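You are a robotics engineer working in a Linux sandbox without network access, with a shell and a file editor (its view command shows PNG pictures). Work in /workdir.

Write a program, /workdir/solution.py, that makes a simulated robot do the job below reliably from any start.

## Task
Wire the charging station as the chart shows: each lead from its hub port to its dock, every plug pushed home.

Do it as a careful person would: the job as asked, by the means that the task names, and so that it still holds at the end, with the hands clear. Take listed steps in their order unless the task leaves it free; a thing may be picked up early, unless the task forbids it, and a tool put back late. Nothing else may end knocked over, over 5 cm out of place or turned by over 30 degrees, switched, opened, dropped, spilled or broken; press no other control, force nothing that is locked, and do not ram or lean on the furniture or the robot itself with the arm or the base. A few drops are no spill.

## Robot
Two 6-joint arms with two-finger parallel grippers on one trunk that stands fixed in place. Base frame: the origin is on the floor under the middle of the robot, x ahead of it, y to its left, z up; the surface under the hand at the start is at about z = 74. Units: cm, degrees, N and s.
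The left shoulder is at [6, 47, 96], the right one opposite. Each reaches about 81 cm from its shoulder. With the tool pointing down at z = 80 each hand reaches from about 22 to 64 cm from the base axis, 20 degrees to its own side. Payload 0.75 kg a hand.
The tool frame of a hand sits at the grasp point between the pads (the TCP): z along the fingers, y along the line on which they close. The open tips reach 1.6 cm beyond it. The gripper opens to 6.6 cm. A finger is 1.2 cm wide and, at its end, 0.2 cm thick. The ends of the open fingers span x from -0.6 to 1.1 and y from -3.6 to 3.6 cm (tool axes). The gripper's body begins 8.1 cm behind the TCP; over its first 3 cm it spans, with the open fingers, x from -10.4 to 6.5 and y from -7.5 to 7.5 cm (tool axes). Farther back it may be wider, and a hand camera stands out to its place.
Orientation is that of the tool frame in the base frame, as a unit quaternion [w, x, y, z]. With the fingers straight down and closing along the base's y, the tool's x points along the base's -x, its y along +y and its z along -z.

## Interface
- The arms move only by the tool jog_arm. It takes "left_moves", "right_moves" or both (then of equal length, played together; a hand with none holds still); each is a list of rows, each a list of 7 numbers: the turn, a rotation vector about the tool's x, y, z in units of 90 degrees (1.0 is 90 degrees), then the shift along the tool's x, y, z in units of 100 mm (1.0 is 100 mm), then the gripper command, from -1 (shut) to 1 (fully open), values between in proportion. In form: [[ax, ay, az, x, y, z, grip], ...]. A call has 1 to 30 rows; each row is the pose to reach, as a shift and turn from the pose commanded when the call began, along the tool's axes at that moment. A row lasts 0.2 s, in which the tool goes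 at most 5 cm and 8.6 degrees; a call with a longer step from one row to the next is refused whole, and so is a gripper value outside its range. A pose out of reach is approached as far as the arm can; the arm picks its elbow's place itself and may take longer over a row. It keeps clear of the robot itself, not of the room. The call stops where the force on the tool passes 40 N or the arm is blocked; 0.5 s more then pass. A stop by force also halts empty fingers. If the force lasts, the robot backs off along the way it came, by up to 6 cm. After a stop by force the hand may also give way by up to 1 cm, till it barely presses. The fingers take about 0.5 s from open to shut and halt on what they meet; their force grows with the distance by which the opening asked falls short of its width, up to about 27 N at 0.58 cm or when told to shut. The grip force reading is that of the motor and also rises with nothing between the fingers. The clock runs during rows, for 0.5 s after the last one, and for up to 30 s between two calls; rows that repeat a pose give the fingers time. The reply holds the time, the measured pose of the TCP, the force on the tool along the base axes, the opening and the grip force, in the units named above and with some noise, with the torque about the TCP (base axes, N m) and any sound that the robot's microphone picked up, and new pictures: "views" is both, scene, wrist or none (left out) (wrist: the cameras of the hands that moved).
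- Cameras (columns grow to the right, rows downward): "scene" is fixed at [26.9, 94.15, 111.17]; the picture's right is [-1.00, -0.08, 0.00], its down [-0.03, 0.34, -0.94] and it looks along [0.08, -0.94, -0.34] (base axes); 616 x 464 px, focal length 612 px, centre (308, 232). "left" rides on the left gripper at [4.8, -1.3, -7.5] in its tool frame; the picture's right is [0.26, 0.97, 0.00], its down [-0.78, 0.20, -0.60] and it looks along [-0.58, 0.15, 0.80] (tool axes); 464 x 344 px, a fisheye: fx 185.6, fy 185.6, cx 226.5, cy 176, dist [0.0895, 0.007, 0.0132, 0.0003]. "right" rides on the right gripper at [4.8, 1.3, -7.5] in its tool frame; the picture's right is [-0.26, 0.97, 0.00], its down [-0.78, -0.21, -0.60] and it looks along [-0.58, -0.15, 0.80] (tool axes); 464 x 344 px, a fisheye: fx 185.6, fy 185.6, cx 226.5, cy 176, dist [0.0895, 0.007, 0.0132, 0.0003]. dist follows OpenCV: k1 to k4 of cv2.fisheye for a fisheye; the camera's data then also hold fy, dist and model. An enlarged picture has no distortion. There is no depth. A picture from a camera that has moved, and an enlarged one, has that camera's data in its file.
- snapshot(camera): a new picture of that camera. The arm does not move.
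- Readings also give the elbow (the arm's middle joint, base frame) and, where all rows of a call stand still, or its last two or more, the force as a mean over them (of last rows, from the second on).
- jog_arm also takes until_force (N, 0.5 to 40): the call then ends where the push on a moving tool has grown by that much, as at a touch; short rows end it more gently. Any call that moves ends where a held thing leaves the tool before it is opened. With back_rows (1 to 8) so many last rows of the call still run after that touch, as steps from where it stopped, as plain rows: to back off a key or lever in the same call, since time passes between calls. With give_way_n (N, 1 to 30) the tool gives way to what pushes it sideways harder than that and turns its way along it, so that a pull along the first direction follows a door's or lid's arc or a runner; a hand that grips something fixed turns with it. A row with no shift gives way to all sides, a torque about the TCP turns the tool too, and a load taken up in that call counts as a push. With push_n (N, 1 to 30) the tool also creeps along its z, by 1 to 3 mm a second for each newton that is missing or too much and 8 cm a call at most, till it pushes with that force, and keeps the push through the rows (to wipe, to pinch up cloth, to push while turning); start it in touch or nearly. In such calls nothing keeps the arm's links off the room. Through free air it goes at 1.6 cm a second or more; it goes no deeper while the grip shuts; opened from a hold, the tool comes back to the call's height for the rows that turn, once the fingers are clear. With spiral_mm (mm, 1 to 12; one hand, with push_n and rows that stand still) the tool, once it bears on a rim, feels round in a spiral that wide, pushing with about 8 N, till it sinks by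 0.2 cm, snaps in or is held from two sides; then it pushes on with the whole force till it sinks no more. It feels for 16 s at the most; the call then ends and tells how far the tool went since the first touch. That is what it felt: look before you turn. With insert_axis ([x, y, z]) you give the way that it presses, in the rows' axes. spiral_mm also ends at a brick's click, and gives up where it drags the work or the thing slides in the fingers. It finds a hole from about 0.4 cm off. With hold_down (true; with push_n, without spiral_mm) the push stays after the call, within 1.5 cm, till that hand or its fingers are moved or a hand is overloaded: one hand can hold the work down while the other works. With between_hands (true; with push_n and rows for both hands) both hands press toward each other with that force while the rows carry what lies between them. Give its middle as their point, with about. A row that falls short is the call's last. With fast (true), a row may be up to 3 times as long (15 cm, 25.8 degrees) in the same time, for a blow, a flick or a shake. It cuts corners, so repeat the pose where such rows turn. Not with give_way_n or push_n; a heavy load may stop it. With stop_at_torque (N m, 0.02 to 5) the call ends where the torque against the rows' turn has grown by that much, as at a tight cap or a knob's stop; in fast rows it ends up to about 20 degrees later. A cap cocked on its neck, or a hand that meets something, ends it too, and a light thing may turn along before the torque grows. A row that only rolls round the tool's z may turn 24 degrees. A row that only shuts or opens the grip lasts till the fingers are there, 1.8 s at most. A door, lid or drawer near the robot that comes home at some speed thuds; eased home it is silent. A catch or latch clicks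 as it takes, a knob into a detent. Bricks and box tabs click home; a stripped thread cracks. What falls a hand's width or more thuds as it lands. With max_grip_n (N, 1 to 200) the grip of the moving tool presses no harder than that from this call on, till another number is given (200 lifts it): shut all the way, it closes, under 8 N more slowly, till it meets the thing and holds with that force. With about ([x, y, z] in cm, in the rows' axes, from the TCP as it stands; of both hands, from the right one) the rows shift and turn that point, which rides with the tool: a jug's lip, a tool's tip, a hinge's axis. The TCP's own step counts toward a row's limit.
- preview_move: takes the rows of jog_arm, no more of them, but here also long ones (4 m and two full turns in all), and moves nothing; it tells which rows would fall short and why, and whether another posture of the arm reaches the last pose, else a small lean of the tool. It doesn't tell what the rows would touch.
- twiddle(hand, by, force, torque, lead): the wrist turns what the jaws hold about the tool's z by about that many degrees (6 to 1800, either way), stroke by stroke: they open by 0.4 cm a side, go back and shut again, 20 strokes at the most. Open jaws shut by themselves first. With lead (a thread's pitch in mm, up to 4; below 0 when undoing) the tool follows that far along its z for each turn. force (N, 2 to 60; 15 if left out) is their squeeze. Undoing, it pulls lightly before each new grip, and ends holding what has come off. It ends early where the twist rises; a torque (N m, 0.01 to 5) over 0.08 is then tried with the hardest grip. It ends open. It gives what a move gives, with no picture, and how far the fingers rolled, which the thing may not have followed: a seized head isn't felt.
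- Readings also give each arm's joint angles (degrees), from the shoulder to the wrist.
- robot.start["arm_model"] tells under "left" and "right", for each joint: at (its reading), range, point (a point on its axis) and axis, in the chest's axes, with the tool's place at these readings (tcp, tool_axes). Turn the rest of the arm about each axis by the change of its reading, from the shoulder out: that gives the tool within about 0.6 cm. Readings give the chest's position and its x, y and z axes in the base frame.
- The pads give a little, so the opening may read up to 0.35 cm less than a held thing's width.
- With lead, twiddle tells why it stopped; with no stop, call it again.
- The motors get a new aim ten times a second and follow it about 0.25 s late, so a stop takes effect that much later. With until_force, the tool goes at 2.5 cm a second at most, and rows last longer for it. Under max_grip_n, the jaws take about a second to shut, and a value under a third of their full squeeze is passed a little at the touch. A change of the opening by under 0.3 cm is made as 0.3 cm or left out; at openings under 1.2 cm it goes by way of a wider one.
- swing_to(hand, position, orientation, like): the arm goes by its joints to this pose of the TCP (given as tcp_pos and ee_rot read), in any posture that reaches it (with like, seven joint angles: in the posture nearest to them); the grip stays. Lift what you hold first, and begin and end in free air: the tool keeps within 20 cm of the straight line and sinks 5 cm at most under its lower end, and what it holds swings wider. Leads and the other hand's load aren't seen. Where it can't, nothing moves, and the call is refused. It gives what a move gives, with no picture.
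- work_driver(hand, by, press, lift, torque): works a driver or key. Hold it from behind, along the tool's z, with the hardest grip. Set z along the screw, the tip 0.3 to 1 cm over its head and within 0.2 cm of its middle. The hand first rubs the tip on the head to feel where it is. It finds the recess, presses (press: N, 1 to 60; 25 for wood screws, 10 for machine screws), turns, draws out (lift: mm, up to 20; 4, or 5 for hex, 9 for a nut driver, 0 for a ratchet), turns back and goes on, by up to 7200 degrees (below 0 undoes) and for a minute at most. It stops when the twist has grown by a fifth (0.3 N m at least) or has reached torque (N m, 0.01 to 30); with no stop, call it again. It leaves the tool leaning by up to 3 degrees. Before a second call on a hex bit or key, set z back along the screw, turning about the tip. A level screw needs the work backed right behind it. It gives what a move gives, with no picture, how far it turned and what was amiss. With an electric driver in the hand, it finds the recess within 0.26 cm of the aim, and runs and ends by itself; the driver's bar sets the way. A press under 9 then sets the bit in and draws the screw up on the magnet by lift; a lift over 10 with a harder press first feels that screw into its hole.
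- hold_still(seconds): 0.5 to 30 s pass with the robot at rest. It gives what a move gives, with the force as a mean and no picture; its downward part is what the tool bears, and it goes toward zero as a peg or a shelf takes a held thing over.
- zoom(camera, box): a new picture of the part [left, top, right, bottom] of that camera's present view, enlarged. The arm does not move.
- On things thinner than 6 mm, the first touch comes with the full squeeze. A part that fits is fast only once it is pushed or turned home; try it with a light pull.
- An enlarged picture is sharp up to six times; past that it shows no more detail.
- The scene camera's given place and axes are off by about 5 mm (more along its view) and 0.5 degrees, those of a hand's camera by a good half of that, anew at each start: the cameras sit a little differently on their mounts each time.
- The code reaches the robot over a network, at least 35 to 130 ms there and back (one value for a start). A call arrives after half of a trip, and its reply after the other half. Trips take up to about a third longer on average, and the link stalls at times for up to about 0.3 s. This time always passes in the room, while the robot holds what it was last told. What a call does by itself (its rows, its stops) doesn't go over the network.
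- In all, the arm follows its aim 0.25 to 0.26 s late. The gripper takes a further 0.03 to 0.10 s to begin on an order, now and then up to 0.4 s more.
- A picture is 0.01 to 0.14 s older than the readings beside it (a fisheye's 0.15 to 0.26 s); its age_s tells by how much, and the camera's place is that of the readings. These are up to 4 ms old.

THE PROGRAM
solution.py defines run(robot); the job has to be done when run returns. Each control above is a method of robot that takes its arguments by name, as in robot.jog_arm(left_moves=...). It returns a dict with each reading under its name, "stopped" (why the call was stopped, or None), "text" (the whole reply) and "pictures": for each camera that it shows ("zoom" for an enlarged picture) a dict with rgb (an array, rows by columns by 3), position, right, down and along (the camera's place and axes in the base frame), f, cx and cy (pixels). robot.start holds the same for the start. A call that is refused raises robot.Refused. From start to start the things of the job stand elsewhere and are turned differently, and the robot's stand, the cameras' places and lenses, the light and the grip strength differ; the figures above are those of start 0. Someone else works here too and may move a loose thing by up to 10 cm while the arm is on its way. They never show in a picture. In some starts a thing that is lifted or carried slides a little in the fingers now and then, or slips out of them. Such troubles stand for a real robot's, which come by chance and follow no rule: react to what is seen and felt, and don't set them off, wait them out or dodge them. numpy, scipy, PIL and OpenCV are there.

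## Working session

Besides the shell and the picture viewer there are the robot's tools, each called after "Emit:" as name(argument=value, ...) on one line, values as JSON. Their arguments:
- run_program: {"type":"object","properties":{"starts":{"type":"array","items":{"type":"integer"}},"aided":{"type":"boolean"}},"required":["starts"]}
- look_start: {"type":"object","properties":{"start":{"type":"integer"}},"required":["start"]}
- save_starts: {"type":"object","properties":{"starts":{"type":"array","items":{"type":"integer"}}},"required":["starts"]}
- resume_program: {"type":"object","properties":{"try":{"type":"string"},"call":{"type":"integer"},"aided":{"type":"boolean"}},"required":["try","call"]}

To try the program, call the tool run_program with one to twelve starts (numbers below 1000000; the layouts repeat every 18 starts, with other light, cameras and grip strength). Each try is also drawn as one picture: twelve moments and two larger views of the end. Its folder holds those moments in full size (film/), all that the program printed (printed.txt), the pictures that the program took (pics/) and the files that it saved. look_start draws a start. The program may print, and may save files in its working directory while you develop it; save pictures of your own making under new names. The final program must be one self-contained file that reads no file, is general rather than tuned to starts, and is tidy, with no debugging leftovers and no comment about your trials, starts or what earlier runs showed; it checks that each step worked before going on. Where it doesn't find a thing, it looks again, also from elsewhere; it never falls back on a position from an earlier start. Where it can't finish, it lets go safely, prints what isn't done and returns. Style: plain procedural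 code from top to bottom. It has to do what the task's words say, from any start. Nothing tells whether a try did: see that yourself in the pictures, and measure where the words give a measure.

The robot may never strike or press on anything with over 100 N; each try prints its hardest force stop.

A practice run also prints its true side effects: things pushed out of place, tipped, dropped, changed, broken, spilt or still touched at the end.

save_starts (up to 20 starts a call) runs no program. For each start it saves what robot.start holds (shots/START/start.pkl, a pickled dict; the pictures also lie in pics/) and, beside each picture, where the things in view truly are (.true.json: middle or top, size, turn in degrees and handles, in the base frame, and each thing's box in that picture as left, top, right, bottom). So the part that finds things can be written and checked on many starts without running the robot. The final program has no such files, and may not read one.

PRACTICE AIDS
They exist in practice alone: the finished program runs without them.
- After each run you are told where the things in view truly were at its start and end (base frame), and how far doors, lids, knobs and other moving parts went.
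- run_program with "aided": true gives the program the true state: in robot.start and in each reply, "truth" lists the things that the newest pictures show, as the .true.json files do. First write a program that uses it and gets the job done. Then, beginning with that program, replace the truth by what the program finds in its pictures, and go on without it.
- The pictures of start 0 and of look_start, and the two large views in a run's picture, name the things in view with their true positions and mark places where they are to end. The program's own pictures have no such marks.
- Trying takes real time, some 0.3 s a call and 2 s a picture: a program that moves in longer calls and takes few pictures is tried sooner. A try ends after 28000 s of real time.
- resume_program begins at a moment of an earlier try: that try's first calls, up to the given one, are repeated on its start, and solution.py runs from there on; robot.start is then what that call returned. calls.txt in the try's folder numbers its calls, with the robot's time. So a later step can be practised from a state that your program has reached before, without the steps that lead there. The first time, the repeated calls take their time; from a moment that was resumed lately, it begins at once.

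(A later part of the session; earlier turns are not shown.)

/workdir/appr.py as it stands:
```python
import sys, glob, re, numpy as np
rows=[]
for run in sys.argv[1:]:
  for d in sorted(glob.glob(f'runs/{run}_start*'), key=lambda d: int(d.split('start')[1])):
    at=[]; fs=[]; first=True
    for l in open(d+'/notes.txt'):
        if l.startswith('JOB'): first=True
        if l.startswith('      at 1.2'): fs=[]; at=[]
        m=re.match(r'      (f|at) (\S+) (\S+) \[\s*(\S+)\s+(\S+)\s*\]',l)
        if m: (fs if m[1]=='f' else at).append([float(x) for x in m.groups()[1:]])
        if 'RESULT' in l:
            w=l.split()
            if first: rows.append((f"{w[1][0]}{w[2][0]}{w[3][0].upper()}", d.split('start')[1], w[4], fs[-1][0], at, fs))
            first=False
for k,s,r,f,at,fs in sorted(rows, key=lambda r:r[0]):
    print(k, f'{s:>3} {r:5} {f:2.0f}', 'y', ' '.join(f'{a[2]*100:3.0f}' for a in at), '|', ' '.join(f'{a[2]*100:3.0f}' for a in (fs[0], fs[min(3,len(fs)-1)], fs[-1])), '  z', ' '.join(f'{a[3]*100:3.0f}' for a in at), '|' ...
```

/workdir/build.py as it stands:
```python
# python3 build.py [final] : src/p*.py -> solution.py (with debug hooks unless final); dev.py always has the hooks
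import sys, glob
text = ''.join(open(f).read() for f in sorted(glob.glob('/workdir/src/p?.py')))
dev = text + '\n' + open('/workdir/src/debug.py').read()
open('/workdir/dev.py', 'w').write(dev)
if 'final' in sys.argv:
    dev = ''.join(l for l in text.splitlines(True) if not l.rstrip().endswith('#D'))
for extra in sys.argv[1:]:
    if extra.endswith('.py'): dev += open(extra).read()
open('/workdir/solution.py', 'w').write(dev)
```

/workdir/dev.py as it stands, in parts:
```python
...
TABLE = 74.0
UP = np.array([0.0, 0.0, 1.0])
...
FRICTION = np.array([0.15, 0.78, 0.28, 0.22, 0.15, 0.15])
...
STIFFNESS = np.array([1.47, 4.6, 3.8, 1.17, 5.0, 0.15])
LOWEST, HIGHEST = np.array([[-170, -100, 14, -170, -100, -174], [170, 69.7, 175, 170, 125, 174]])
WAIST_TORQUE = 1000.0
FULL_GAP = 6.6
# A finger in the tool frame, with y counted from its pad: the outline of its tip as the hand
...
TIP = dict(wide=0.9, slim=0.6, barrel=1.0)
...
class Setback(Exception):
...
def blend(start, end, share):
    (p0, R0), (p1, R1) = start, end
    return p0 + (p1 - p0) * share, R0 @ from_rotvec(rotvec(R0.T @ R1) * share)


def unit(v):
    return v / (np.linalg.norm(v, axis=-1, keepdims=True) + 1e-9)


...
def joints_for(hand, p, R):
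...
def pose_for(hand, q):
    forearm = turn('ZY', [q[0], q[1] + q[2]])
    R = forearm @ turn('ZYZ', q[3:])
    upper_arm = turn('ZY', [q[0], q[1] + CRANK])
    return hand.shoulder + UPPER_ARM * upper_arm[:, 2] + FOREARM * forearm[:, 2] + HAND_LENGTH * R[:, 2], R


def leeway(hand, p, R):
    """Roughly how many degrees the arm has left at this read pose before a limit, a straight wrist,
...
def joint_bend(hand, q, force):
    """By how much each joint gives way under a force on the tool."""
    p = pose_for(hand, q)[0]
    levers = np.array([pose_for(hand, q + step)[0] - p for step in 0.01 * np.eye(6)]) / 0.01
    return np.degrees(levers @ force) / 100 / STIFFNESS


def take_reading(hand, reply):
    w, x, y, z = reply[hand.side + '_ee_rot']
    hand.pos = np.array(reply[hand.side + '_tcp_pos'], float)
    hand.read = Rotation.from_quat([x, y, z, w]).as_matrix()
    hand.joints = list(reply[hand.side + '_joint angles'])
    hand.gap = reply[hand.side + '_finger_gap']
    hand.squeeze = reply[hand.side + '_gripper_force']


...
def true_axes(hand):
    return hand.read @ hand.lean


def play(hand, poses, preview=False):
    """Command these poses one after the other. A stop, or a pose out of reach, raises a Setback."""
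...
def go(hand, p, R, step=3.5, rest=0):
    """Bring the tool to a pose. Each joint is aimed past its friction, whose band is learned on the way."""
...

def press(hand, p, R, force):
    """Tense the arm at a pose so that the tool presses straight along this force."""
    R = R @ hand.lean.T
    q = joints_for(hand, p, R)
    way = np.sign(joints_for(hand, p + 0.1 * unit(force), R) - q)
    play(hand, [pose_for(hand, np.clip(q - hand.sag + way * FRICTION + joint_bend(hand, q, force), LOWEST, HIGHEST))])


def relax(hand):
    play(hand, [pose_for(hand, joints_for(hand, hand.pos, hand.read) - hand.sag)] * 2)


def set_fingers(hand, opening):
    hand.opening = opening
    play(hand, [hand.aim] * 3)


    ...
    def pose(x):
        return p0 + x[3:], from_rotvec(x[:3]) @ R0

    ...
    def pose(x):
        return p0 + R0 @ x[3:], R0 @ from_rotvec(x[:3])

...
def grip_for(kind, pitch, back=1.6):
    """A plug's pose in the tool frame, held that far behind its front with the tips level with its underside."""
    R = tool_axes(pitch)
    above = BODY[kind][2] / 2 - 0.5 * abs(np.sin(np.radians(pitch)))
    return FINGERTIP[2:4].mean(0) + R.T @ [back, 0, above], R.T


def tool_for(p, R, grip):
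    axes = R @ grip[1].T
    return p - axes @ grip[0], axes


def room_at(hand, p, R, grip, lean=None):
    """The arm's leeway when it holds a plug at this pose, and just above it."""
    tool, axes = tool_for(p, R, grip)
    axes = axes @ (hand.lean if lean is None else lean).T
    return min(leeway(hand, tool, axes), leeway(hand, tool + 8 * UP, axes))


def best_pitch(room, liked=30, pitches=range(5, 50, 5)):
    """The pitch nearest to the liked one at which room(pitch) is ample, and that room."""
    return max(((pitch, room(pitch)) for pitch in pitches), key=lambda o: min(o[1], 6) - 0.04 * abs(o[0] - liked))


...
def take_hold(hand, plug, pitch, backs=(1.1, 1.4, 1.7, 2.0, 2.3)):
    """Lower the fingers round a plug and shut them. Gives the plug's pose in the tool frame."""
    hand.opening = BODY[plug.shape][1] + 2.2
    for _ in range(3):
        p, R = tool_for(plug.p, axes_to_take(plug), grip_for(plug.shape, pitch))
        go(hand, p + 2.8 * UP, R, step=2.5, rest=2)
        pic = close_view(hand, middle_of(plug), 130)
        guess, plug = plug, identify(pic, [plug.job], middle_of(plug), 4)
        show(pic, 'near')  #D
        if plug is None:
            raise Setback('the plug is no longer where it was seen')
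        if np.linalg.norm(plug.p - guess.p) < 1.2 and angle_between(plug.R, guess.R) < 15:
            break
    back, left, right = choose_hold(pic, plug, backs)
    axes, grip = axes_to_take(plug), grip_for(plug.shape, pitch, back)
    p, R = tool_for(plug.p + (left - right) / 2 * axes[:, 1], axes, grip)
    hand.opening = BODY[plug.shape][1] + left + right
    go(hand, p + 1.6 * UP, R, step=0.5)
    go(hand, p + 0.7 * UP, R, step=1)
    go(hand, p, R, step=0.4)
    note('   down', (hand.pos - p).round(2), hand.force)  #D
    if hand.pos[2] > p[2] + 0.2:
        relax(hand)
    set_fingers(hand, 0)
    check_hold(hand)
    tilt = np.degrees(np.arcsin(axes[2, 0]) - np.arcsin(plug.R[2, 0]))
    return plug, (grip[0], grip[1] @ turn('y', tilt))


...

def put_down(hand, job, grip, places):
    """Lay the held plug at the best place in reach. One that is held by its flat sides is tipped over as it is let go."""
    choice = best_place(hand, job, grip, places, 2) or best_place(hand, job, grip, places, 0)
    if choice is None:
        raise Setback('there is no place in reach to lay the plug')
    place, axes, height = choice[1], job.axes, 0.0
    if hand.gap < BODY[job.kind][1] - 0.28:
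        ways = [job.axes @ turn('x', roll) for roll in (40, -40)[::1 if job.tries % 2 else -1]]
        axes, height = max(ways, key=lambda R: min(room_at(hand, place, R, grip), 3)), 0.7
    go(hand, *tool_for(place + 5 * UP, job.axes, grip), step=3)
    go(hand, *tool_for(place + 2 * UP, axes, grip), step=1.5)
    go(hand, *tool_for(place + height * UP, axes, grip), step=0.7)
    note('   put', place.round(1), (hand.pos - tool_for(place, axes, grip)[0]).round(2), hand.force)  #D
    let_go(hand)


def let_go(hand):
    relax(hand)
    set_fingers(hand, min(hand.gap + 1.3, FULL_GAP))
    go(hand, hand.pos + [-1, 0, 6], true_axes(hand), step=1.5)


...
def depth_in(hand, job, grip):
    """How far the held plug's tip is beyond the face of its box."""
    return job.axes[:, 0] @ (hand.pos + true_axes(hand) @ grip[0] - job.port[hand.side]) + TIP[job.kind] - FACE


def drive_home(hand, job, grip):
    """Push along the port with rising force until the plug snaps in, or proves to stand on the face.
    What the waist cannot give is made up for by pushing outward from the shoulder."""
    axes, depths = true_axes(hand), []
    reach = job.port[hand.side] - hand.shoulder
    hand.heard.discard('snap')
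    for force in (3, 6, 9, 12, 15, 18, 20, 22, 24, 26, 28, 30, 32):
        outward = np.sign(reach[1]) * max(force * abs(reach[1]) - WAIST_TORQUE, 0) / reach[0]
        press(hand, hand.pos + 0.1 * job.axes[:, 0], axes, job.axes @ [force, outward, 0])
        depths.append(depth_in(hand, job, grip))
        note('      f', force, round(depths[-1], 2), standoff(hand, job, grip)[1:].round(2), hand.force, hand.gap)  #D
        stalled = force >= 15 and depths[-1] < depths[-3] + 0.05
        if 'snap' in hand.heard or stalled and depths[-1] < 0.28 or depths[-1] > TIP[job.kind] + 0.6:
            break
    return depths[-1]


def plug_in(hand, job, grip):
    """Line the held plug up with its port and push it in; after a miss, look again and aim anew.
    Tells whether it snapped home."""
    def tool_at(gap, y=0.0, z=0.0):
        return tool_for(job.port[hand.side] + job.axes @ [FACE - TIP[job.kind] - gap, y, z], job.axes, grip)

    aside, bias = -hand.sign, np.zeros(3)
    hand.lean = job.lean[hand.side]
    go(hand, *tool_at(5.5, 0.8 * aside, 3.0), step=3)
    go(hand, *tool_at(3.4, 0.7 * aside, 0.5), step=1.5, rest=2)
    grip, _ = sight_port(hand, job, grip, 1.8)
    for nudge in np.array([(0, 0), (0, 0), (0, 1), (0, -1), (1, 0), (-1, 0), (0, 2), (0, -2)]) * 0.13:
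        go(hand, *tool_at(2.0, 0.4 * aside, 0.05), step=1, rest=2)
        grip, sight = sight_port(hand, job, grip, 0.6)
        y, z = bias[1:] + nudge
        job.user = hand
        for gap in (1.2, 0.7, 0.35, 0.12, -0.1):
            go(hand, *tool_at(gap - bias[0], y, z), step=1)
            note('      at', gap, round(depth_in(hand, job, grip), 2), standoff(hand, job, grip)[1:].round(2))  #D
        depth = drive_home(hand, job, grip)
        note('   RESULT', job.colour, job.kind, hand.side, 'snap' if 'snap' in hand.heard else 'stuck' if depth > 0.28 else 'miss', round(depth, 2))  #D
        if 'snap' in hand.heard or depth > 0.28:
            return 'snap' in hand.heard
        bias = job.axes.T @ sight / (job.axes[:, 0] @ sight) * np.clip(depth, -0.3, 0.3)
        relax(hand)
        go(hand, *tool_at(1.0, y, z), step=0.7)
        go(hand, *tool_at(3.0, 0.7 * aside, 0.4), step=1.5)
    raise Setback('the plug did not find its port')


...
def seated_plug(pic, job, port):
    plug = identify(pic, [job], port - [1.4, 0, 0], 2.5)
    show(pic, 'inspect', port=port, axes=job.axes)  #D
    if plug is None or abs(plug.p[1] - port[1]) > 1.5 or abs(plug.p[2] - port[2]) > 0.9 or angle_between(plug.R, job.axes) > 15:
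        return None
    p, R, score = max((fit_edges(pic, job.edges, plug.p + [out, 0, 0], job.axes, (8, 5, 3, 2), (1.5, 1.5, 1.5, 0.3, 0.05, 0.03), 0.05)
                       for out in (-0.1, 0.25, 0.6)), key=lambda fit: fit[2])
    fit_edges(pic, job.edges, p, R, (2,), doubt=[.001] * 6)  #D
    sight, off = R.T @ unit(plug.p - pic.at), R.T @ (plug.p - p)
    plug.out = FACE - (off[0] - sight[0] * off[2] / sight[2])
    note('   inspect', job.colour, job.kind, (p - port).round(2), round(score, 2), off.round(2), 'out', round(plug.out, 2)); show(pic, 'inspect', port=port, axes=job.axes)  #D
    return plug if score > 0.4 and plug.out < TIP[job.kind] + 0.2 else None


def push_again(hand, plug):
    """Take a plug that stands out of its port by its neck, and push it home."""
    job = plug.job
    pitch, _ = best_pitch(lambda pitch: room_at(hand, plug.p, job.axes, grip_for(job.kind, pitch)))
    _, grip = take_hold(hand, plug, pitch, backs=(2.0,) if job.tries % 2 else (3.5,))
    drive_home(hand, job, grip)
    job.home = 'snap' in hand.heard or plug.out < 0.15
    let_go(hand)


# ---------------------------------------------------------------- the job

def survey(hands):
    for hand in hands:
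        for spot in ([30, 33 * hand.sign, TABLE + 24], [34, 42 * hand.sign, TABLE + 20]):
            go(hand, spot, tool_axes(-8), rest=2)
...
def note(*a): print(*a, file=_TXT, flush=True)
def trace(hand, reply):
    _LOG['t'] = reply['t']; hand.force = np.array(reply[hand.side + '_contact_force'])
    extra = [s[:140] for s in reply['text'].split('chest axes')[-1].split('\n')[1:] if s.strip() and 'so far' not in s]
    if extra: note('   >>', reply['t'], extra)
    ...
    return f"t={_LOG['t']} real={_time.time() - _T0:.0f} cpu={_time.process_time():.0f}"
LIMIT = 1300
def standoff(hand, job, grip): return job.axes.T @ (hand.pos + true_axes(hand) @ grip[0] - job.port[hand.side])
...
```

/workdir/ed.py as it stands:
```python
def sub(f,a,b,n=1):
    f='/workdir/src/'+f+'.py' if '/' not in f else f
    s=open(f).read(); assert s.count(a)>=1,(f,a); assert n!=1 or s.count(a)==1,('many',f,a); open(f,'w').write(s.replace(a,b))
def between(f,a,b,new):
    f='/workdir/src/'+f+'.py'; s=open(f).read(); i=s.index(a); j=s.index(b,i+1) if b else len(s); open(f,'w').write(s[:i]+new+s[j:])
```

```bash
cd /workdir && python3 - <<'E'
from ed import *
sub('p1', "WAIST_TORQUE = 1000.0\n", "WAIST_GIVE = 6.9\n")
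sub('p1', "    hand.gap = reply[hand.side + '_finger_gap']\n", "    hand.force = np.array(reply[hand.side + '_contact_force'], float)\n    hand.gap = reply[hand.side + '_finger_gap']\n")
between('p1', "def press(hand", "def relax", '''def press(hand, p, R, force):
    """Tense the arm at a pose so that the tool presses along this force, as far as the waist allows."""
    R = R @ hand.lean.T
    q = joints_for(hand, p, R)
    way = np.sign(joints_for(hand, p + 0.1 * unit(force), R) - q)
    aim = np.clip(q - hand.sag + way * FRICTION + joint_bend(hand, q, force), LOWEST, HIGHEST)
    waist = joints_for(hand, hand.pos, hand.read)[0]
    aim[0] = np.clip(aim[0], waist - WAIST_GIVE, waist + WAIST_GIVE)
    play(hand, [pose_for(hand, aim)])


''')
sub('p1', "def set_fingers(hand", '''def lower(hand, p, R):
    """Let the tool down the last bit to a pose in short steps, and stop where it meets something."""
    for height in (0.8, 0.4, 0):
        sag = hand.sag
        go(hand, p + height * UP, R, step=0.5)
        note('      low', height, (hand.pos - p).round(2), hand.force)  #D
        if hand.pos[2] > p[2] + height + 0.15 and hand.force[2] > 6:
            hand.sag = sag
            relax(hand)
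            return


def set_fingers(hand''')
sub('p5', '''    go(hand, p + 0.7 * UP, R, step=1)
    go(hand, p, R, step=0.4)
    note('   down', (hand.pos - p).round(2), hand.force)  #D
    if hand.pos[2] > p[2] + 0.2:
        relax(hand)
''', '''    lower(hand, p, R)
    note('   down', (hand.pos - p).round(2), hand.force)  #D
''')
sub('p5', "def put_down(hand, job, grip, places):", '''def carry_round(hand, job, grip):
    """Bring a plug toward its lead's other end by way of the table's front. That draws its cable
    out from under any lead that it has slid beneath, instead of hooking it round that lead."""
    p, R = hand.pos + true_axes(hand) @ grip[0], true_axes(hand) @ grip[1]
    for share, turned in ((0.2, 0.1), (0.7, 0.6)):
        axes = blend((p, R), (p, job.axes), turned)[1]
        y = p[1] + share * (job.mate.p[1] - p[1])
        poses = [tool_for(np.array([min(p[0], job.p[0] - back), y, TABLE + 5]), axes, grip) for back in (20, 18, 16, 14)]
        within_reach = [(at, tool) for at, tool in poses if leeway(hand, at, tool @ hand.lean.T) > 2]
        if within_reach:
            go(hand, *within_reach[0], step=2.5)


def put_down(hand, job, grip, places):''')
sub('p5', '''    go(hand, *tool_for(place + 5 * UP, job.axes, grip), step=3)
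    go(hand, *tool_for(place + 2 * UP, axes, grip), step=1.5)
    go(hand, *tool_for(place + height * UP, axes, grip), step=0.7)
''', '''    if job.mate.home and abs(hand.pos[1] - job.mate.p[1]) > 20 > abs(place[1] - job.mate.p[1]):
        carry_round(hand, job, grip)
    go(hand, *tool_for(place + 5 * UP, job.axes, grip), step=3)
    go(hand, *tool_for(place + 2 * UP, axes, grip), step=1.5)
    lower(hand, *tool_for(place + height * UP, axes, grip))
''')
between('p5', "def drive_home(hand", "def plug_in", '''def in_line(hand, job, grip):
    """The tool's pose in which the held plug keeps its tip where it is, but points straight at its box."""
    tip = hand.pos + true_axes(hand) @ (grip[0] + TIP[job.kind] * grip[1][:, 0])
    return tool_for(tip - TIP[job.kind] * job.axes[:, 0], job.axes, grip)


def drive_home(hand, job, grip, line=None):
    """Push along the port with rising force until the plug snaps in, or proves to stand on the face.
    Once its tip is in, the hand keeps to that line. What the waist cannot give is made up for by
    pushing outward from the shoulder; that may cock the plug, so each such push is followed by a straight one."""
    way, depths = job.axes[:, 0], []
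    reach = job.port[hand.side] - hand.shoulder
    hand.heard.discard('snap')
    for force in (3, 6, 9, 12, 15, 18, 20, 22, 24, 26, 19, 29, 19, 32, 19):
        p, R = line or in_line(hand, job, grip)
        outward = np.sign(reach[1]) * max(force * abs(reach[1]) - 97 * STIFFNESS[0] * WAIST_GIVE, 0) / reach[0]
        press(hand, p + way * (way @ (hand.pos - p) + 0.1), R, job.axes @ [force, outward, 0])
        depths.append(depth_in(hand, job, grip))
        note('      f', force, round(depths[-1], 2), standoff(hand, job, grip)[1:].round(2), hand.force, hand.gap)  #D
        if line is None and depths[-1] > 0.15:
            line = in_line(hand, job, grip)
        on_face = force >= 15 and depths[-1] < min(depths[-3] + 0.04, 0.28 if force >= 20 else 0.12)
        astray = line is not None and np.linalg.norm(np.cross(way, hand.pos - line[0])) > 0.5
        if 'snap' in hand.heard or on_face or astray or depths[-1] > TIP[job.kind] + 0.6:
            break
    return depths[-1]


''')
sub('p5', "(1.2, 0.7, 0.35, 0.12, -0.1)", "(1.2, 0.7, 0.4, 0.18, 0.0)")
sub('p5', "abs(plug.p[2] - port[2]) > 0.9", "abs(plug.p[2] - port[2]) > 0.55")
between('p5', "def push_again", "# ---------------------------------------------------------------- the job", '''def push_again(hand, plug):
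    """Take a plug that stands out of its port, set it straight and push it home."""
    job = plug.job
    pitch, _ = best_pitch(lambda pitch: room_at(hand, plug.p, job.axes, grip_for(job.kind, pitch)))
    _, grip = take_hold(hand, plug, pitch, backs=(1.7, 2.0))
    line, sag = in_line(hand, job, grip), hand.sag
    go(hand, *line, step=0.3)
    hand.sag = sag
    drive_home(hand, job, grip, line)
    note('   AGAIN', job.colour, job.kind, hand.heard)  #D
    job.home = 'snap' in hand.heard or plug.out < 0.15
    let_go(hand)


''')
sub('debug', "_LOG['t'] = reply['t']; hand.force = np.array(reply[hand.side + '_contact_force'])", "_LOG['t'] = reply['t']")
sub('debug', "LIMIT = 1300", "LIMIT = 1500")
E
python3 build.py && python3 -c "import dev"
cat > dig.sh <<'E'
#!/bin/bash
# dig.sh RUN_startN : short digest
grep -v '^      \|^spots\|pic \|   fits\|   held\|   port\|   grip\|   down\|^study\|^mount\|^leans\|^chart\|^row\|heard: snap\|>> .*stopped' runs/$1/notes.txt | sed 's/ real=.*//; s/the \([a-z]*\) lead in its dock/\1-dock/; s/the \([a-z]*\) lead in hub port ./\1-hub/; s/; the commanded pose.*//; s/^\(   put [^]]*\]\).*/\1/; s/^   inspect \([a-z]* [a-z]*\).* out/   insp \1/; s/RESULT [a-z]* [a-z]* [a-z]*/R/' | tr -s ' ' | tr '\n' '|' | sed 's/|JOB /\n/g'; echo
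E
chmod +x dig.sh; ./dig.sh 027_start9 | head -5
```

```text
JOB orange-dock 0 t=66.5|aside yellow barrel right 5 [ 46.6 -30.5 74.4] 34| put [ 43.7 -37.4 74.5]
orange-dock 1 t=95.4|aside yellow wide right 5 [ 38.3 -18.3 74.3] 34| put [ 37.7 -44.9 74.5]
orange-dock 2 t=122.3|route right 20 slim [ 45.3 -13.3 74.2] 26 True| R snap 0.6
green-dock 0 t=156.5|aside red barrel left 5 [46.9 41.7 74.4] -17| put [43.7 47.6 74.5]
green-dock 1 t=182.2|aside red wide left 5 [42.1 27.4 74.4] -18| put [37.7 55.1 74.5]
```

Emit:
run_program(starts=[0,1,2,3,5,6,7,10,12,13,14,16])

```text
start 0: the program ran to its end; ended at 639 s after 601 calls; force stops 0; side effects: none; picture: runs/030_start0/film.png
truly, at the start (base frame, cm): green lead middle [28.8, 21.4, 74.2]; green wide plug middle [36.9, 10.1, 74.5], turned -112.0 degrees; green slim plug middle [42.4, 24.0, 74.5], turned -112.0 degrees; red lead middle [26.5, 39.2, 74.2]; red wide plug middle [37.7, 31.0, 74.5], turned -94.0 degrees; red barrel plug middle [38.7, 46.0, 74.6], turned -94.0 degrees; yellow lead middle [27.6, -24.5, 74.2]; yellow wide plug middle [41.5, -25.1, 74.5], turned -125.0 degrees; yellow barrel plug middle [32.9, -37.4, 74.6], turned -125.0 degrees; orange lead middle [31.8, 7.6, 74.3]; orange wide plug middle [45.4, 10.8, 74.5], turned -110.0 degrees; orange slim plug middle [40.3, -3.3, 74.5], turned -110.0 degrees; wiring chart middle [73.1, -0.9, 87.3], turned -96.0 degrees
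truly, at the end (base frame, cm): green lead middle [37.9, 24.9, 75.0]; green wide plug middle [48.0, 11.0, 76.4], turned -91.0 degrees; green slim plug middle [47.8, 39.2, 76.4], turned -82.0 degrees; red lead middle [39.6, -3.0, 76.1]; red wide plug middle [48.0, 6.9, 76.4], turned -88.0 degrees; red barrel plug middle [48.1, -14.4, 76.4], turned -92.0 degrees; yellow lead middle [38.0, 14.4, 77.2]; yellow wide plug middle [48.0, 3.0, 76.4], turned -91.0 degrees; yellow barrel plug middle [48.0, 24.5, 76.5], turned -91.0 degrees; orange lead middle [38.1, -15.3, 74.9]; orange wide plug middle [47.9, -1.1, 76.3], turned -89.0 degrees; orange slim plug middle [47.9, -29.5, 76.4], turned -92.0 degrees
All plugs are home.

start 1: the program ran to its end; ended at 688 s after 635 calls; force stops 0; side effects: none; picture: runs/030_start1/film.png
truly, at the start (base frame, cm): green lead middle [27.5, 20.5, 74.4]; green wide plug middle [36.0, 9.5, 74.5], turned -112.0 degrees; green slim plug middle [40.9, 23.6, 74.5], turned -109.0 degrees; red lead middle [34.2, 32.1, 74.2]; red wide plug middle [48.0, 31.4, 74.5], turned -60.0 degrees; red barrel plug middle [40.6, 44.4, 74.6], turned -60.0 degrees; yellow lead middle [29.3, -18.9, 74.2]; yellow wide plug middle [43.2, -18.4, 74.5], turned -121.0 degrees; yellow barrel plug middle [35.6, -31.3, 74.6], turned -121.0 degrees; orange lead middle [31.5, 0.8, 74.2]; orange wide plug middle [44.8, 4.8, 74.5], turned -106.0 degrees; orange slim plug middle [40.6, -9.6, 74.5], turned -106.0 degrees
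truly, at the end (base frame, cm): green lead middle [38.1, 25.1, 75.0]; green wide plug middle [48.0, 11.1, 76.4], turned -91.0 degrees; green slim plug middle [47.9, 39.4, 76.4], turned -88.0 degrees; red lead middle [37.8, -4.5, 76.9]; red wide plug middle [48.0, 6.9, 76.4], turned -87.0 degrees; red barrel plug middle [47.9, -14.5, 76.3], turned -91.0 degrees; yellow lead middle [39.3, 13.2, 76.8]; yellow wide plug middle [48.0, 3.1, 76.4], turned -92.0 degrees; yellow barrel plug middle [48.0, 24.5, 76.4], turned -90.0 degrees; orange lead middle [38.2, -15.3, 74.9]; orange wide plug middle [48.0, -1.0, 76.3], turned -89.0 degrees; orange slim plug middle [47.9, -29.4, 76.4], turned -91.0 degrees
All plugs are home.

start 2: the program ran to its end; ended at 1005 s after 909 calls; force stops 19, the hardest at 54 N; side effects: none; picture: runs/030_start2/film.png
truly, at the start (base frame, cm): green lead middle [32.6, 16.7, 74.3]; green wide plug middle [43.2, 7.7, 74.5], turned -98.0 degrees; green slim plug middle [45.1, 22.6, 74.5], turned -97.0 degrees; red lead middle [33.6, 29.2, 74.3]; red wide plug middle [47.6, 28.8, 74.5], turned -59.0 degrees; red barrel plug middle [39.9, 41.6, 74.6], turned -59.0 degrees; yellow lead middle [29.5, -30.7, 74.2]; yellow wide plug middle [39.7, -21.1, 74.5], turned -79.0 degrees; yellow barrel plug middle [42.5, -35.9, 74.6], turned -79.0 degrees; orange lead middle [26.4, -6.2, 74.2]; orange wide plug middle [38.1, 1.2, 74.5], turned -90.0 degrees; orange slim plug middle [37.9, -13.8, 74.5], turned -90.0 degrees
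truly, at the end (base frame, cm): green lead middle [31.3, 9.4, 74.4]; green wide plug middle [42.7, 3.2, 74.5], turned -99.0 degrees; green slim plug middle [39.8, 5.6, 74.6], turned -135.0 degrees; red lead middle [37.9, -1.3, 76.6]; red wide plug middle [48.0, 7.0, 76.4], turned -90.0 degrees; red barrel plug middle [48.1, -14.5, 76.4], turned -90.0 degrees; yellow lead middle [40.9, 9.5, 75.3]; yellow wide plug middle [48.0, 3.1, 76.3], turned -92.0 degrees; yellow barrel plug middle [48.0, 24.5, 76.3], turned -88.0 degrees; orange lead middle [40.1, -11.5, 75.7]; orange wide plug middle [48.0, -0.9, 76.4], turned -94.0 degrees; orange slim plug middle [47.9, -29.2, 76.4], turned -97.0 degrees
pped in row 2 (left hand): the force on the tool passed its limit at 54 N (the readings are from after the stop); the commanded pose is now the measured one
the green lead in its dock: stopped in row 3 (left hand): the force on the tool passed its limit at 52 N (the readings are from after the stop); the commanded pose is now the measured one
the green lead in its dock: stopped in row 2 (left hand): the force on the tool passed its limit at 50 N (the readings are from after the stop); the commanded pose is now the measured one
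the green lead in hub port 1: stopped in row 3 (left hand): the force on the tool passed its limit at 49 N (the readings are from after the stop); the commanded pose is now the measured one
the green lead in hub port 1: stopped in row 4 (left hand): the force on the tool passed its limit at 40 N (the readings are from after the stop); the commanded pose is now the measured one
the green lead in hub port 1: stopped in row 3 (left hand): the force on the tool passed its limit at 48 N (the readings are from after the stop); the commanded pose is now the measured one
the green lead in hub port 1: stopped in row 4 (left hand): the force on the tool passed its limit at 48 N (the readings are from after the stop); the commanded pose is now the measured one
the green lead in hub port 1: stopped in row 3 (left hand): the force on the tool passed its limit at 46 N (the readings are from after the stop); the commanded pose is now the measured one
the green lead in hub port 1: stopped in row 4 (left hand): the force on the tool passed its limit at 47 N (the readings are from after the stop); the commanded pose is now the measured one
the green lead in hub port 1: stopped in row 3 (left hand): the force on the tool passed its limit at 43 N (the readings are from after the stop); the commanded pose is now the measured one
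the green lead in hub port 1: stopped in row 2 (left hand): the force on the tool passed its limit at 51 N (the readings are from after the stop); the commanded pose is now the measured one
the green lead in hub port 1: stopped in row 3 (left hand): the force on the tool passed its limit at 44 N (the readings are from after the stop); the commanded pose is now the measured one
the green lead in hub port 1: stopped in row 3 (left hand): the force on the tool passed its limit at 51 N (the readings are from after the stop); the commanded pose is now the measured one
Not done: the green lead in its dock; the green lead in hub port 1

start 3: the program ran to its end; ended at 1339 s after 1330 calls; force stops 0; side effects: none; picture: runs/030_start3/film.png
truly, at the start (base frame, cm): green lead middle [35.6, 3.3, 74.2]; green wide plug middle [48.2, -2.5, 74.5], turned -82.0 degrees; green slim plug middle [46.0, 12.3, 74.5], turned -82.0 degrees; red lead middle [28.0, 19.3, 74.3]; red wide plug middle [38.4, 9.9, 74.6], turned -102.0 degrees; red barrel plug middle [40.7, 24.7, 74.6], turned -100.0 degrees; yellow lead middle [30.2, -40.4, 74.2]; yellow wide plug middle [36.8, -28.1, 74.5], turned -61.0 degrees; yellow barrel plug middle [44.1, -41.1, 74.6], turned -61.0 degrees; orange lead middle [30.4, -12.9, 74.2]; orange wide plug middle [43.2, -7.3, 74.5], turned -99.0 degrees; orange slim plug middle [40.7, -22.1, 74.5], turned -99.0 degrees
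truly, at the end (base frame, cm): green lead middle [41.7, 13.3, 74.5]; green wide plug middle [53.0, 1.1, 76.3], turned -91.0 degrees; green slim plug middle [50.4, 29.2, 74.5], turned -54.0 degrees; red lead middle [42.3, -15.8, 75.5]; red wide plug middle [53.0, -3.1, 76.4], turned -88.0 degrees; red barrel plug middle [53.1, -24.5, 76.4], turned 90.0 degrees; yellow lead middle [43.2, 5.4, 76.8]; yellow wide plug middle [53.0, -7.0, 76.4], turned -92.0 degrees; yellow barrel plug middle [53.0, 14.5, 76.3], turned -89.0 degrees; orange lead middle [43.2, -25.3, 75.0]; orange wide plug middle [53.0, -11.0, 76.3], turned -90.0 degrees; orange slim plug middle [52.9, -39.5, 76.4], turned -92.0 degrees
the green lead in its dock: the plug did not find its port
the green lead in its dock: the plug did not find its port
the green lead in its dock: the plug did not find its port
the green lead in its dock: the plug did not find its port
the yellow lead in its dock: more than the plug is in the fingers
Not done: the green lead in its dock

start 5: the program ran to its end; ended at 809 s after 774 calls; force stops 0; side effects: none; picture: runs/030_start5/film.png
truly, at the start (base frame, cm): green lead middle [25.4, 22.3, 74.3]; green wide plug middle [36.1, 13.6, 74.5], turned -94.0 degrees; green slim plug middle [37.8, 28.7, 74.5], turned -97.0 degrees; red lead middle [33.5, 49.8, 74.2]; red wide plug middle [43.1, 39.8, 74.5], turned -103.0 degrees; red barrel plug middle [46.7, 54.3, 74.6], turned -104.0 degrees; yellow lead middle [26.0, -26.8, 74.2]; yellow wide plug middle [33.1, -14.9, 74.5], turned -63.0 degrees; yellow barrel plug middle [39.8, -28.3, 74.6], turned -63.0 degrees; orange lead middle [32.7, 9.9, 74.2]; orange wide plug middle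 [46.7, 10.0, 74.5], turned -122.0 degrees; orange slim plug middle [38.5, -2.6, 74.5], turned -123.0 degrees; wiring chart middle [74.7, 6.4, 87.3], turned -93.0 degrees
truly, at the end (base frame, cm): green lead middle [38.1, 29.3, 75.1]; green wide plug middle [48.0, 16.1, 76.4], turned -91.0 degrees; green slim plug middle [47.9, 44.4, 76.4], turned -85.0 degrees; red lead middle [36.4, 13.7, 75.2]; red wide plug middle [48.0, 12.0, 76.4], turned -89.0 degrees; red barrel plug middle [35.9, 6.3, 74.7], turned -119.0 degrees; yellow lead middle [39.7, 17.3, 75.6]; yellow wide plug middle [48.0, 8.1, 76.4], turned -92.0 degrees; yellow barrel plug middle [48.1, 29.5, 76.4], turned -89.0 degrees; orange lead middle [38.2, -10.0, 75.0]; orange wide plug middle [48.0, 4.0, 76.3], turned -90.0 degrees; orange slim plug middle [47.9, -24.5, 76.4], turned -91.0 degrees
Not done: the red lead in its dock

start 6: the program ran to its end; ended at 540 s after 541 calls; force stops 0; side effects: none; picture: runs/030_start6/film.png
truly, at the start (base frame, cm): green lead middle [32.9, 4.4, 74.2]; green wide plug middle [44.3, -3.5, 74.5], turned -92.0 degrees; green slim plug middle [44.7, 11.5, 74.5], turned -92.0 degrees; red lead middle [39.3, 48.8, 74.2]; red wide plug middle [46.3, 36.8, 74.5], turned -117.0 degrees; red barrel plug middle [53.1, 50.1, 74.6], turned -117.0 degrees; yellow lead middle [27.3, -32.8, 74.2]; yellow wide plug middle [36.7, -22.5, 74.5], turned -75.0 degrees; yellow barrel plug middle [40.5, -37.0, 74.6], turned -75.0 degrees; orange lead middle [27.1, -6.7, 74.3]; orange wide plug middle [34.8, 4.9, 74.5], turned -65.0 degrees; orange slim plug middle [40.7, -8.9, 74.5], turned -66.0 degrees; wiring chart middle [73.1, 9.5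, 87.3], turned -86.0 degrees
truly, at the end (base frame, cm): green lead middle [39.8, 22.1, 75.9]; green wide plug middle [48.0, 11.0, 76.4], turned -90.0 degrees; green slim plug middle [47.9, 39.3, 76.4], turned -85.0 degrees; red lead middle [41.0, 0.8, 76.1]; red wide plug middle [48.0, 7.0, 76.4], turned -89.0 degrees; red barrel plug middle [48.1, -14.5, 76.4], turned -90.0 degrees; yellow lead middle [41.2, 12.6, 75.6]; yellow wide plug middle [48.0, 3.0, 76.4], turned -91.0 degrees; yellow barrel plug middle [48.0, 24.4, 76.4], turned -88.0 degrees; orange lead middle [38.1, -15.3, 74.9]; orange wide plug middle [48.0, -1.1, 76.3], turned -88.0 degrees; orange slim plug middle [47.9, -29.4, 76.4], turned -94.0 degrees
All plugs are home.

start 7: the program ran to its end; ended at 757 s after 704 calls; force stops 1, the hardest at 136 N; side effects: none; picture: runs/030_start7/film.png
truly, at the start (base frame, cm): green lead middle [31.8, 7.9, 74.2]; green wide plug middle [42.1, -1.4, 74.5], turned -99.0 degrees; green slim plug middle [44.4, 13.4, 74.5], turned -99.0 degrees; red lead middle [26.2, 32.6, 74.2]; red wide plug middle [34.9, 21.8, 74.5], turned -108.0 degrees; red barrel plug middle [39.7, 36.1, 74.6], turned -108.0 degrees; yellow lead middle [32.4, -40.2, 74.2]; yellow wide plug middle [41.1, -29.3, 74.5], turned -71.0 degrees; yellow barrel plug middle [45.9, -43.5, 74.6], turned -71.0 degrees; orange lead middle [32.9, -9.2, 74.2]; orange wide plug middle [46.8, -8.1, 74.5], turned -118.0 degrees; orange slim plug middle [39.7, -21.3, 74.5], turned -118.0 degrees
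truly, at the end (base frame, cm): green lead middle [38.2, 15.4, 74.9]; green wide plug middle [48.0, 1.1, 76.3], turned -91.0 degrees; green slim plug middle [47.9, 29.5, 76.4], turned -89.0 degrees; red lead middle [37.7, -14.1, 77.0]; red wide plug middle [48.0, -3.0, 76.4], turned -89.0 degrees; red barrel plug middle [47.9, -24.5, 76.5], turned -91.0 degrees; yellow lead middle [39.6, 2.8, 75.7]; yellow wide plug middle [48.0, -7.0, 76.4], turned -90.0 degrees; yellow barrel plug middle [48.0, 14.4, 76.4], turned -88.0 degrees; orange lead middle [38.1, -25.2, 75.0]; orange wide plug middle [48.0, -11.1, 76.3], turned -89.0 degrees; orange slim plug middle [47.9, -39.4, 76.4], turned -93.0 degrees
the red lead in its dock: stopped in row 2 (left hand): the force on the tool passed its limit at 136 N (the readings are from after the stop); the commanded pose is now the measured one
All plugs are home.

start 10: the program ran to its end; ended at 819 s after 794 calls; force stops 0; side effects: none; picture: runs/030_start10/film.png
truly, at the start (base frame, cm): green lead middle [30.8, 14.5, 74.2]; green wide plug middle [42.8, 7.4, 74.5], turned -88.0 degrees; green slim plug middle [42.1, 22.4, 74.5], turned -88.0 degrees; red lead middle [25.6, 36.0, 74.1]; red wide plug middle [38.3, 30.4, 74.5], turned -81.0 degrees; red barrel plug middle [36.1, 45.2, 74.6], turned -81.0 degrees; yellow lead middle [30.1, -24.1, 74.2]; yellow wide plug middle [43.8, -21.8, 74.5], turned -113.0 degrees; yellow barrel plug middle [38.0, -35.6, 74.6], turned -113.0 degrees; orange lead middle [36.7, -9.0, 74.2]; orange wide plug middle [44.4, 2.6, 74.5], turned -66.0 degrees; orange slim plug middle [50.4, -11.2, 74.5], turned -66.0 degrees
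truly, at the end (base frame, cm): green lead middle [42.9, 24.9, 74.9]; green wide plug middle [53.0, 11.0, 76.3], turned -91.0 degrees; green slim plug middle [52.8, 39.3, 76.4], turned -83.0 degrees; red lead middle [42.9, -5.1, 76.7]; red wide plug middle [53.0, 6.9, 76.3], turned -88.0 degrees; red barrel plug middle [53.1, -14.5, 76.4], turned -90.0 degrees; yellow lead middle [43.9, 12.9, 76.9]; yellow wide plug middle [53.0, 3.0, 76.4], turned -90.0 degrees; yellow barrel plug middle [53.1, 24.5, 76.4], turned -89.0 degrees; orange lead middle [39.6, -17.7, 74.6]; orange wide plug middle [44.1, 0.9, 74.5], turned -43.0 degrees; orange slim plug middle [52.9, -29.5, 76.4], turned -91.0 degrees
Not done: the orange lead in hub port 4

start 12: the program ran to its end; ended at 1577 s after 1410 calls; force stops 0; side effects: none; picture: runs/030_start12/film.png
truly, at the start (base frame, cm): green lead middle [37.8, 15.5, 74.2]; green wide plug middle [48.6, 6.6, 74.5], turned -97.0 degrees; green slim plug middle [50.2, 21.5, 74.5], turned -96.0 degrees; red lead middle [32.6, 27.0, 74.4]; red wide plug middle [45.9, 27.1, 74.5], turned -57.0 degrees; red barrel plug middle [39.6, 38.9, 74.6], turned -59.0 degrees; yellow lead middle [31.5, -34.7, 74.2]; yellow wide plug middle [36.7, -21.9, 74.5], turned -55.0 degrees; yellow barrel plug middle [45.4, -34.1, 74.6], turned -55.0 degrees; orange lead middle [30.3, -3.8, 74.2]; orange wide plug middle [42.7, 2.5, 74.5], turned -96.0 degrees; orange slim plug middle [41.0, -12.4, 74.5], turned -96.0 degrees
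truly, at the end (base frame, cm): green lead middle [43.3, 23.8, 75.7]; green wide plug middle [53.0, 11.0, 76.4], turned -90.0 degrees; green slim plug middle [52.8, 39.2, 76.3], turned 99.0 degrees; red lead middle [41.9, 8.9, 75.0]; red wide plug middle [53.0, 7.0, 76.4], turned -90.0 degrees; red barrel plug middle [40.8, -1.7, 74.7], turned -153.0 degrees; yellow lead middle [34.1, -43.9, 74.3]; yellow wide plug middle [40.8, -44.3, 74.6], turned -108.0 degrees; yellow barrel plug middle [45.2, -34.2, 74.6], turned -39.0 degrees; orange lead middle [39.8, -18.3, 74.6]; orange wide plug middle [45.2, -0.4, 74.5], turned -41.0 degrees; orange slim plug middle [52.9, -29.4, 76.4], turned -92.0 degrees
the orange lead in its dock: the plug did not find its port
the red lead in its dock: the plug was not found within reach
the red lead in its dock: the plug was not found within reach
the red lead in its dock: the plug was not found within reach
the red lead in its dock: the plug was not found within reach

start 13: the program ran to its end; ended at 721 s after 692 calls; force stops 0; side effects: none; picture: runs/030_start13/film.png
truly, at the start (base frame, cm): green lead middle [24.8, 18.0, 74.3]; green wide plug middle [37.4, 12.2, 74.5], turned -82.0 degrees; green slim plug middle [35.3, 27.0, 74.5], turned -82.0 degrees; red lead middle [25.0, 34.8, 74.2]; red wide plug middle [38.9, 36.0, 74.5], turned -53.0 degrees; red barrel plug middle [29.8, 47.9, 74.6], turned -53.0 degrees; yellow lead middle [35.0, -35.0, 74.2]; yellow wide plug middle [40.5, -22.2, 74.5], turned -56.0 degrees; yellow barrel plug middle [48.9, -34.7, 74.6], turned -56.0 degrees; orange lead middle [27.2, 8.7, 74.2]; orange wide plug middle [38.5, 16.7, 74.5], turned -87.0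 degrees; orange slim plug middle [39.2, 1.7, 74.5], turned -87.0 degrees; wiring chart middle [67.1, 14.7, 87.3], turned -82.0 degrees
truly, at the end (base frame, cm): green lead middle [33.0, 29.4, 75.0]; green wide plug middle [43.0, 16.0, 76.3], turned -91.0 degrees; green slim plug middle [42.9, 44.3, 76.4], turned -84.0 degrees; red lead middle [36.4, 2.1, 75.5]; red wide plug middle [43.0, 12.0, 76.4], turned -89.0 degrees; red barrel plug middle [43.0, -9.4, 76.4], turned -92.0 degrees; yellow lead middle [35.8, 14.2, 75.7]; yellow wide plug middle [43.0, 8.1, 76.4], turned -92.0 degrees; yellow barrel plug middle [43.0, 29.4, 76.4], turned -88.0 degrees; orange lead middle [34.9, -7.1, 75.5]; orange wide plug middle [43.0, 4.1, 76.4], turned -91.0 degrees; orange slim plug middle [42.9, -24.4, 76.4], turned -94.0 degrees
All plugs are home.

start 14: the program ran to its end; ended at 567 s after 555 calls; force stops 0; side effects: none; picture: runs/030_start14/film.png
truly, at the start (base frame, cm): green lead middle [32.7, 8.8, 74.2]; green wide plug middle [46.1, 3.1, 74.5], turned -77.0 degrees; green slim plug middle [42.5, 17.6, 74.5], turned -77.0 degrees; red lead middle [32.2, 27.4, 74.2]; red wide plug middle [46.1, 26.2, 74.5], turned -62.0 degrees; red barrel plug middle [39.1, 39.5, 74.6], turned -62.0 degrees; yellow lead middle [26.5, -32.3, 74.2]; yellow wide plug middle [39.9, -28.8, 74.5], turned -108.0 degrees; yellow barrel plug middle [35.3, -43.1, 74.6], turned -108.0 degrees; orange lead middle [25.3, -12.6, 74.2]; orange wide plug middle [30.9, 0.1, 74.5], turned -56.0 degrees; orange slim plug middle [39.1, -12.5, 74.5], turned -56.0 degrees; wiring chart middle [74.7, -1.1, 87.3], turned -96.0 degrees
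truly, at the end (base frame, cm): green lead middle [38.1, 20.7, 74.9]; green wide plug middle [48.0, 6.1, 76.3], turned -91.0 degrees; green slim plug middle [47.9, 34.5, 76.4], turned -89.0 degrees; red lead middle [38.9, -9.0, 76.8]; red wide plug middle [48.0, 1.9, 76.4], turned -87.0 degrees; red barrel plug middle [48.0, -19.4, 76.4], turned -91.0 degrees; yellow lead middle [38.1, 9.9, 77.0]; yellow wide plug middle [48.0, -2.0, 76.4], turned -90.0 degrees; yellow barrel plug middle [48.1, 19.5, 76.4], turned -90.0 degrees; orange lead middle [38.2, -20.4, 74.9]; orange wide plug middle [48.0, -6.0, 76.3], turned -90.0 degrees; orange slim plug middle [47.9, -34.5, 76.4], turned -90.0 degrees
All plugs are home.

start 16: the program ran to its end; ended at 1522 s after 1381 calls; force stops 0; side effects: none; picture: runs/030_start16/film.png
truly, at the start (base frame, cm): green lead middle [31.4, 15.2, 74.3]; green wide plug middle [44.0, 9.4, 74.5], turned -82.0 degrees; green slim plug middle [41.9, 24.2, 74.5], turned -82.0 degrees; red lead middle [28.8, 32.2, 74.2]; red wide plug middle [42.6, 30.7, 74.5], turned -64.0 degrees; red barrel plug middle [35.9, 44.1, 74.6], turned -64.0 degrees; yellow lead middle [39.2, -40.7, 74.2]; yellow wide plug middle [44.1, -27.7, 74.5], turned -54.0 degrees; yellow barrel plug middle [53.1, -39.8, 74.6], turned -54.0 degrees; orange lead middle [38.6, 8.9, 74.2]; orange wide plug middle [52.1, 12.3, 74.5], turned -109.0 degrees; orange slim plug middle [47.2, -1.9, 74.5], turned -109.0 degrees
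truly, at the end (base frame, cm): green lead middle [43.1, 24.9, 75.0]; green wide plug middle [53.0, 11.0, 76.4], turned -89.0 degrees; green slim plug middle [52.9, 39.5, 76.4], turned -88.0 degrees; red lead middle [33.8, 53.2, 74.4]; red wide plug middle [46.8, 55.0, 74.6], turned -72.0 degrees; red barrel plug middle [40.9, 49.0, 74.6], turned -140.0 degrees; yellow lead middle [31.3, 4.8, 74.3]; yellow wide plug middle [40.0, -3.0, 74.5], turned -151.0 degrees; yellow barrel plug middle [40.9, 5.4, 74.6], turned -72.0 degrees; orange lead middle [44.0, -13.9, 74.6]; orange wide plug middle [48.9, 7.0, 74.5], turned -20.0 degrees; orange slim plug middle [52.9, -29.5, 76.4], turned -90.0 degrees
the orange lead in hub port 4: the plug was not found within reach
the orange lead in hub port 4: the plug was not found within reach
the orange lead in hub port 4: the plug was not found within reach
the orange lead in hub port 4: the plug was not found within reach
the orange lead in hub port 4: the plug was not found within reach
the orange lead in hub port 4: the plug was not found within reach
the orange lead in hub port 4: the plug was not found within reach
the orange lead in hub port 4: the plug was not found within reach
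the orange lead in hub port 4: the plug was not found within reach
the orange lead in hub port 4: the plug was not found within reach
```

```bash
cd /workdir; grep -B14 -A6 '136 N' runs/030_start7/notes.txt | grep -v '^spots' | cut -c1-200 | head -22; grep -B8 -A1 'SETBACK' runs/030_start2/notes.txt | head -24 | cut -c1-200; ./dig.sh 030_start2 | head -12 | cut -c1-250
```

```text
      f 18 0.71 [0.08 0.04] [-14.1  -0.2  -3.9] 1.58
   RESULT red wide right snap 0.71
JOB the red lead in its dock 0 t=564.7 real=1241 cpu=68
   fits 0.85 [('barrel', 8.9, 0.98), ('wide', 3.3, 0.37)] (array([37.74, 26.05, 74.55]), array([53., -0., -1.]))
   [pic 103 plug]
route left 25 barrel [37.7 26.  74.5] 53 False
   fits 0.86 [('barrel', 8.4, 0.88), ('wide', 3.5, 0.35)] (array([37.66, 26.14, 74.53]), array([53.,  0.,  2.]))
   [pic 104 near]
   grip (1.7, 0.8, 0.8) 0.41
      low 0.8 [0.02 0.   0.77] [-1.4  1.7  1.6]
      low 0.4 [-0.03 -0.22  0.54] [0.1 0.  1.5]
      low 0 [-0.07 -0.07  0.09] [-5.4  2.   7. ]
   down [-0.07 -0.07  0.09] [-5.4  2.   7. ]
   >> 577.9 ['stopped in row 2 (left hand): the force on the tool passed its limit at 136 N (the readings are from after the stop); the commanded pose is ']
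SETBACK stopped in row 2 (left hand): the force on the tool passed its limit at 136 N (the readings are from after the stop); the commanded pose is now the measured one
JOB the red lead in its dock 1 t=585.6 real=1277 cpu=70
   fits 0.86 [('barrel', 9.7, 1.0), ('wide', 3.6, 0.38)] (array([38.05, 26.8 , 74.48]), array([59., -0., -0.]))
   [pic 107 plug]
route left 25 barrel [38.1 26.8 74.5] 59 False
   fits 0.86 [('barrel', 8.0, 0.89), ('wide', 3.8, 0.42)] (array([37.96, 26.84, 74.55]), array([59.,  0.,  1.]))
JOB the green lead in its dock 1 t=169.5 real=383 cpu=31
   fits 0.95 [('wide', 12.2, 0.98), ('barrel', 3.5, 0.28)] (array([48.98, 29.28, 74.39]), array([30., -0., -0.]))
   [pic 37 plug]
aside red wide left 5 [49.  29.3 74.4] 30
   fits 0.96 [('wide', 11.5, 1.0), ('barrel', 4.0, 0.37)] (array([48.96, 29.25, 74.45]), array([30.,  0.,  0.]))
   [pic 38 near]
   grip (1.7, 0.8, 0.8) -0.03
   >> 179.4 ['stopped in row 2 (left hand): the force on the tool passed its limit at 53 N (the readings are from after the stop); the commanded pose is n']
SETBACK stopped in row 2 (left hand): the force on the tool passed its limit at 53 N (the readings are from after the stop); the commanded pose is now the measured one
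spots orange [([37.0, 3.0], 54, [0.74, 0.56])]
--
JOB the green lead in its dock 2 t=183.6 real=411 cpu=34
   fits 0.96 [('wide', 12.3, 0.99), ('barrel', 3.4, 0.28)] (array([48.95, 29.29, 74.41]), array([30., -0., -0.]))
   [pic 41 plug]
aside red wide left 5 [49.  29.3 74.4] 30
   fits 0.96 [('wide', 11.6, 1.0), ('barrel', 4.0, 0.37)] (array([48.97, 29.25, 74.47]), array([30.,  0., -0.]))
   [pic 42 near]
   grip (1.7, 0.8, 0.8) -0.03
   >> 192.7 ['stopped in row 3 (left hand): the force on the tool passed its limit at 42 N (the readings are from after the stop); the commanded pose is n']
SETBACK stopped in row 3 (left hand): the force on the tool passed its limit at 42 N (the readings are from after the stop); the commanded pose is now the measured one
spots orange [([37.0, 3.0], 54, [0.73, 0.57])]
--
JOB the green lead in its dock 3 t=196.9 real=434 cpu=37
   fits 0.96 [('wide', 12.0, 0.98), ('barrel', 3.3, 0.27)] (array([49.02, 29.25, 74.41]), array([30., -0., -0.]))
JOB orange-dock 0 t=68.0|aside yellow wide right 5 [ 41. -20.5 74.4] 11| put [ 37.4 -44.7 74.5]
orange-dock 1 t=103.4|route right 20 slim [ 39.4 -14. 74.3] -1 True| R snap 0.59
green-dock 0 t=139.8|aside red barrel left 5 [41.2 42.3 74.5] 31| put [40.4 47.8 74.5]
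green-dock 1 t=169.5|aside red wide left 5 [49. 29.3 74.4] 30|SETBACK stopped in row 2 (left hand): the force on the tool passed its limit at 53 N (the readings are from after the stop)
green-dock 2 t=183.6|aside red wide left 5 [49. 29.3 74.4] 30|SETBACK stopped in row 3 (left hand): the force on the tool passed its limit at 42 N (the readings are from after the stop)
green-dock 3 t=196.9|aside red wide left 5 [49. 29.2 74.4] 30|SETBACK stopped in row 3 (left hand): the force on the tool passed its limit at 53 N (the readings are from after the stop)
green-dock 4 t=210.8|aside red wide left 5 [49. 29.2 74.4] 30|SETBACK stopped in row 4 (left hand): the force on the tool passed its limit at 47 N (the readings are from after the stop)
green-dock 5 t=224.4|aside red wide left 5 [49. 29.3 74.4] 30|SETBACK stopped in row 3 (left hand): the force on the tool passed its limit at 52 N (the readings are from after the stop)
green-dock 6 t=238.6|aside red wide left 5 [49. 29.3 74.4] 30|SETBACK stopped in row 3 (left hand): the force on the tool passed its limit at 54 N (the readings are from after the stop)
green-dock 7 t=252.8|aside red wide left 5 [49. 29.3 74.4] 30|SETBACK stopped in row 2 (left hand): the force on the tool passed its limit at 54 N (the readings are from after the stop)
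green-dock 8 t=266.5|aside red wide left 5 [49. 29.3 74.4] 30|SETBACK stopped in row 3 (left hand): the force on the tool passed its limit at 52 N (the readings are from after the stop)
green-dock 9 t=280.7|aside red wide left 5 [49. 29.3 74.4] 30|SETBACK stopped in row 2 (left hand): the force on the tool passed its limit at 50 N (the readings are from after the stop)
```

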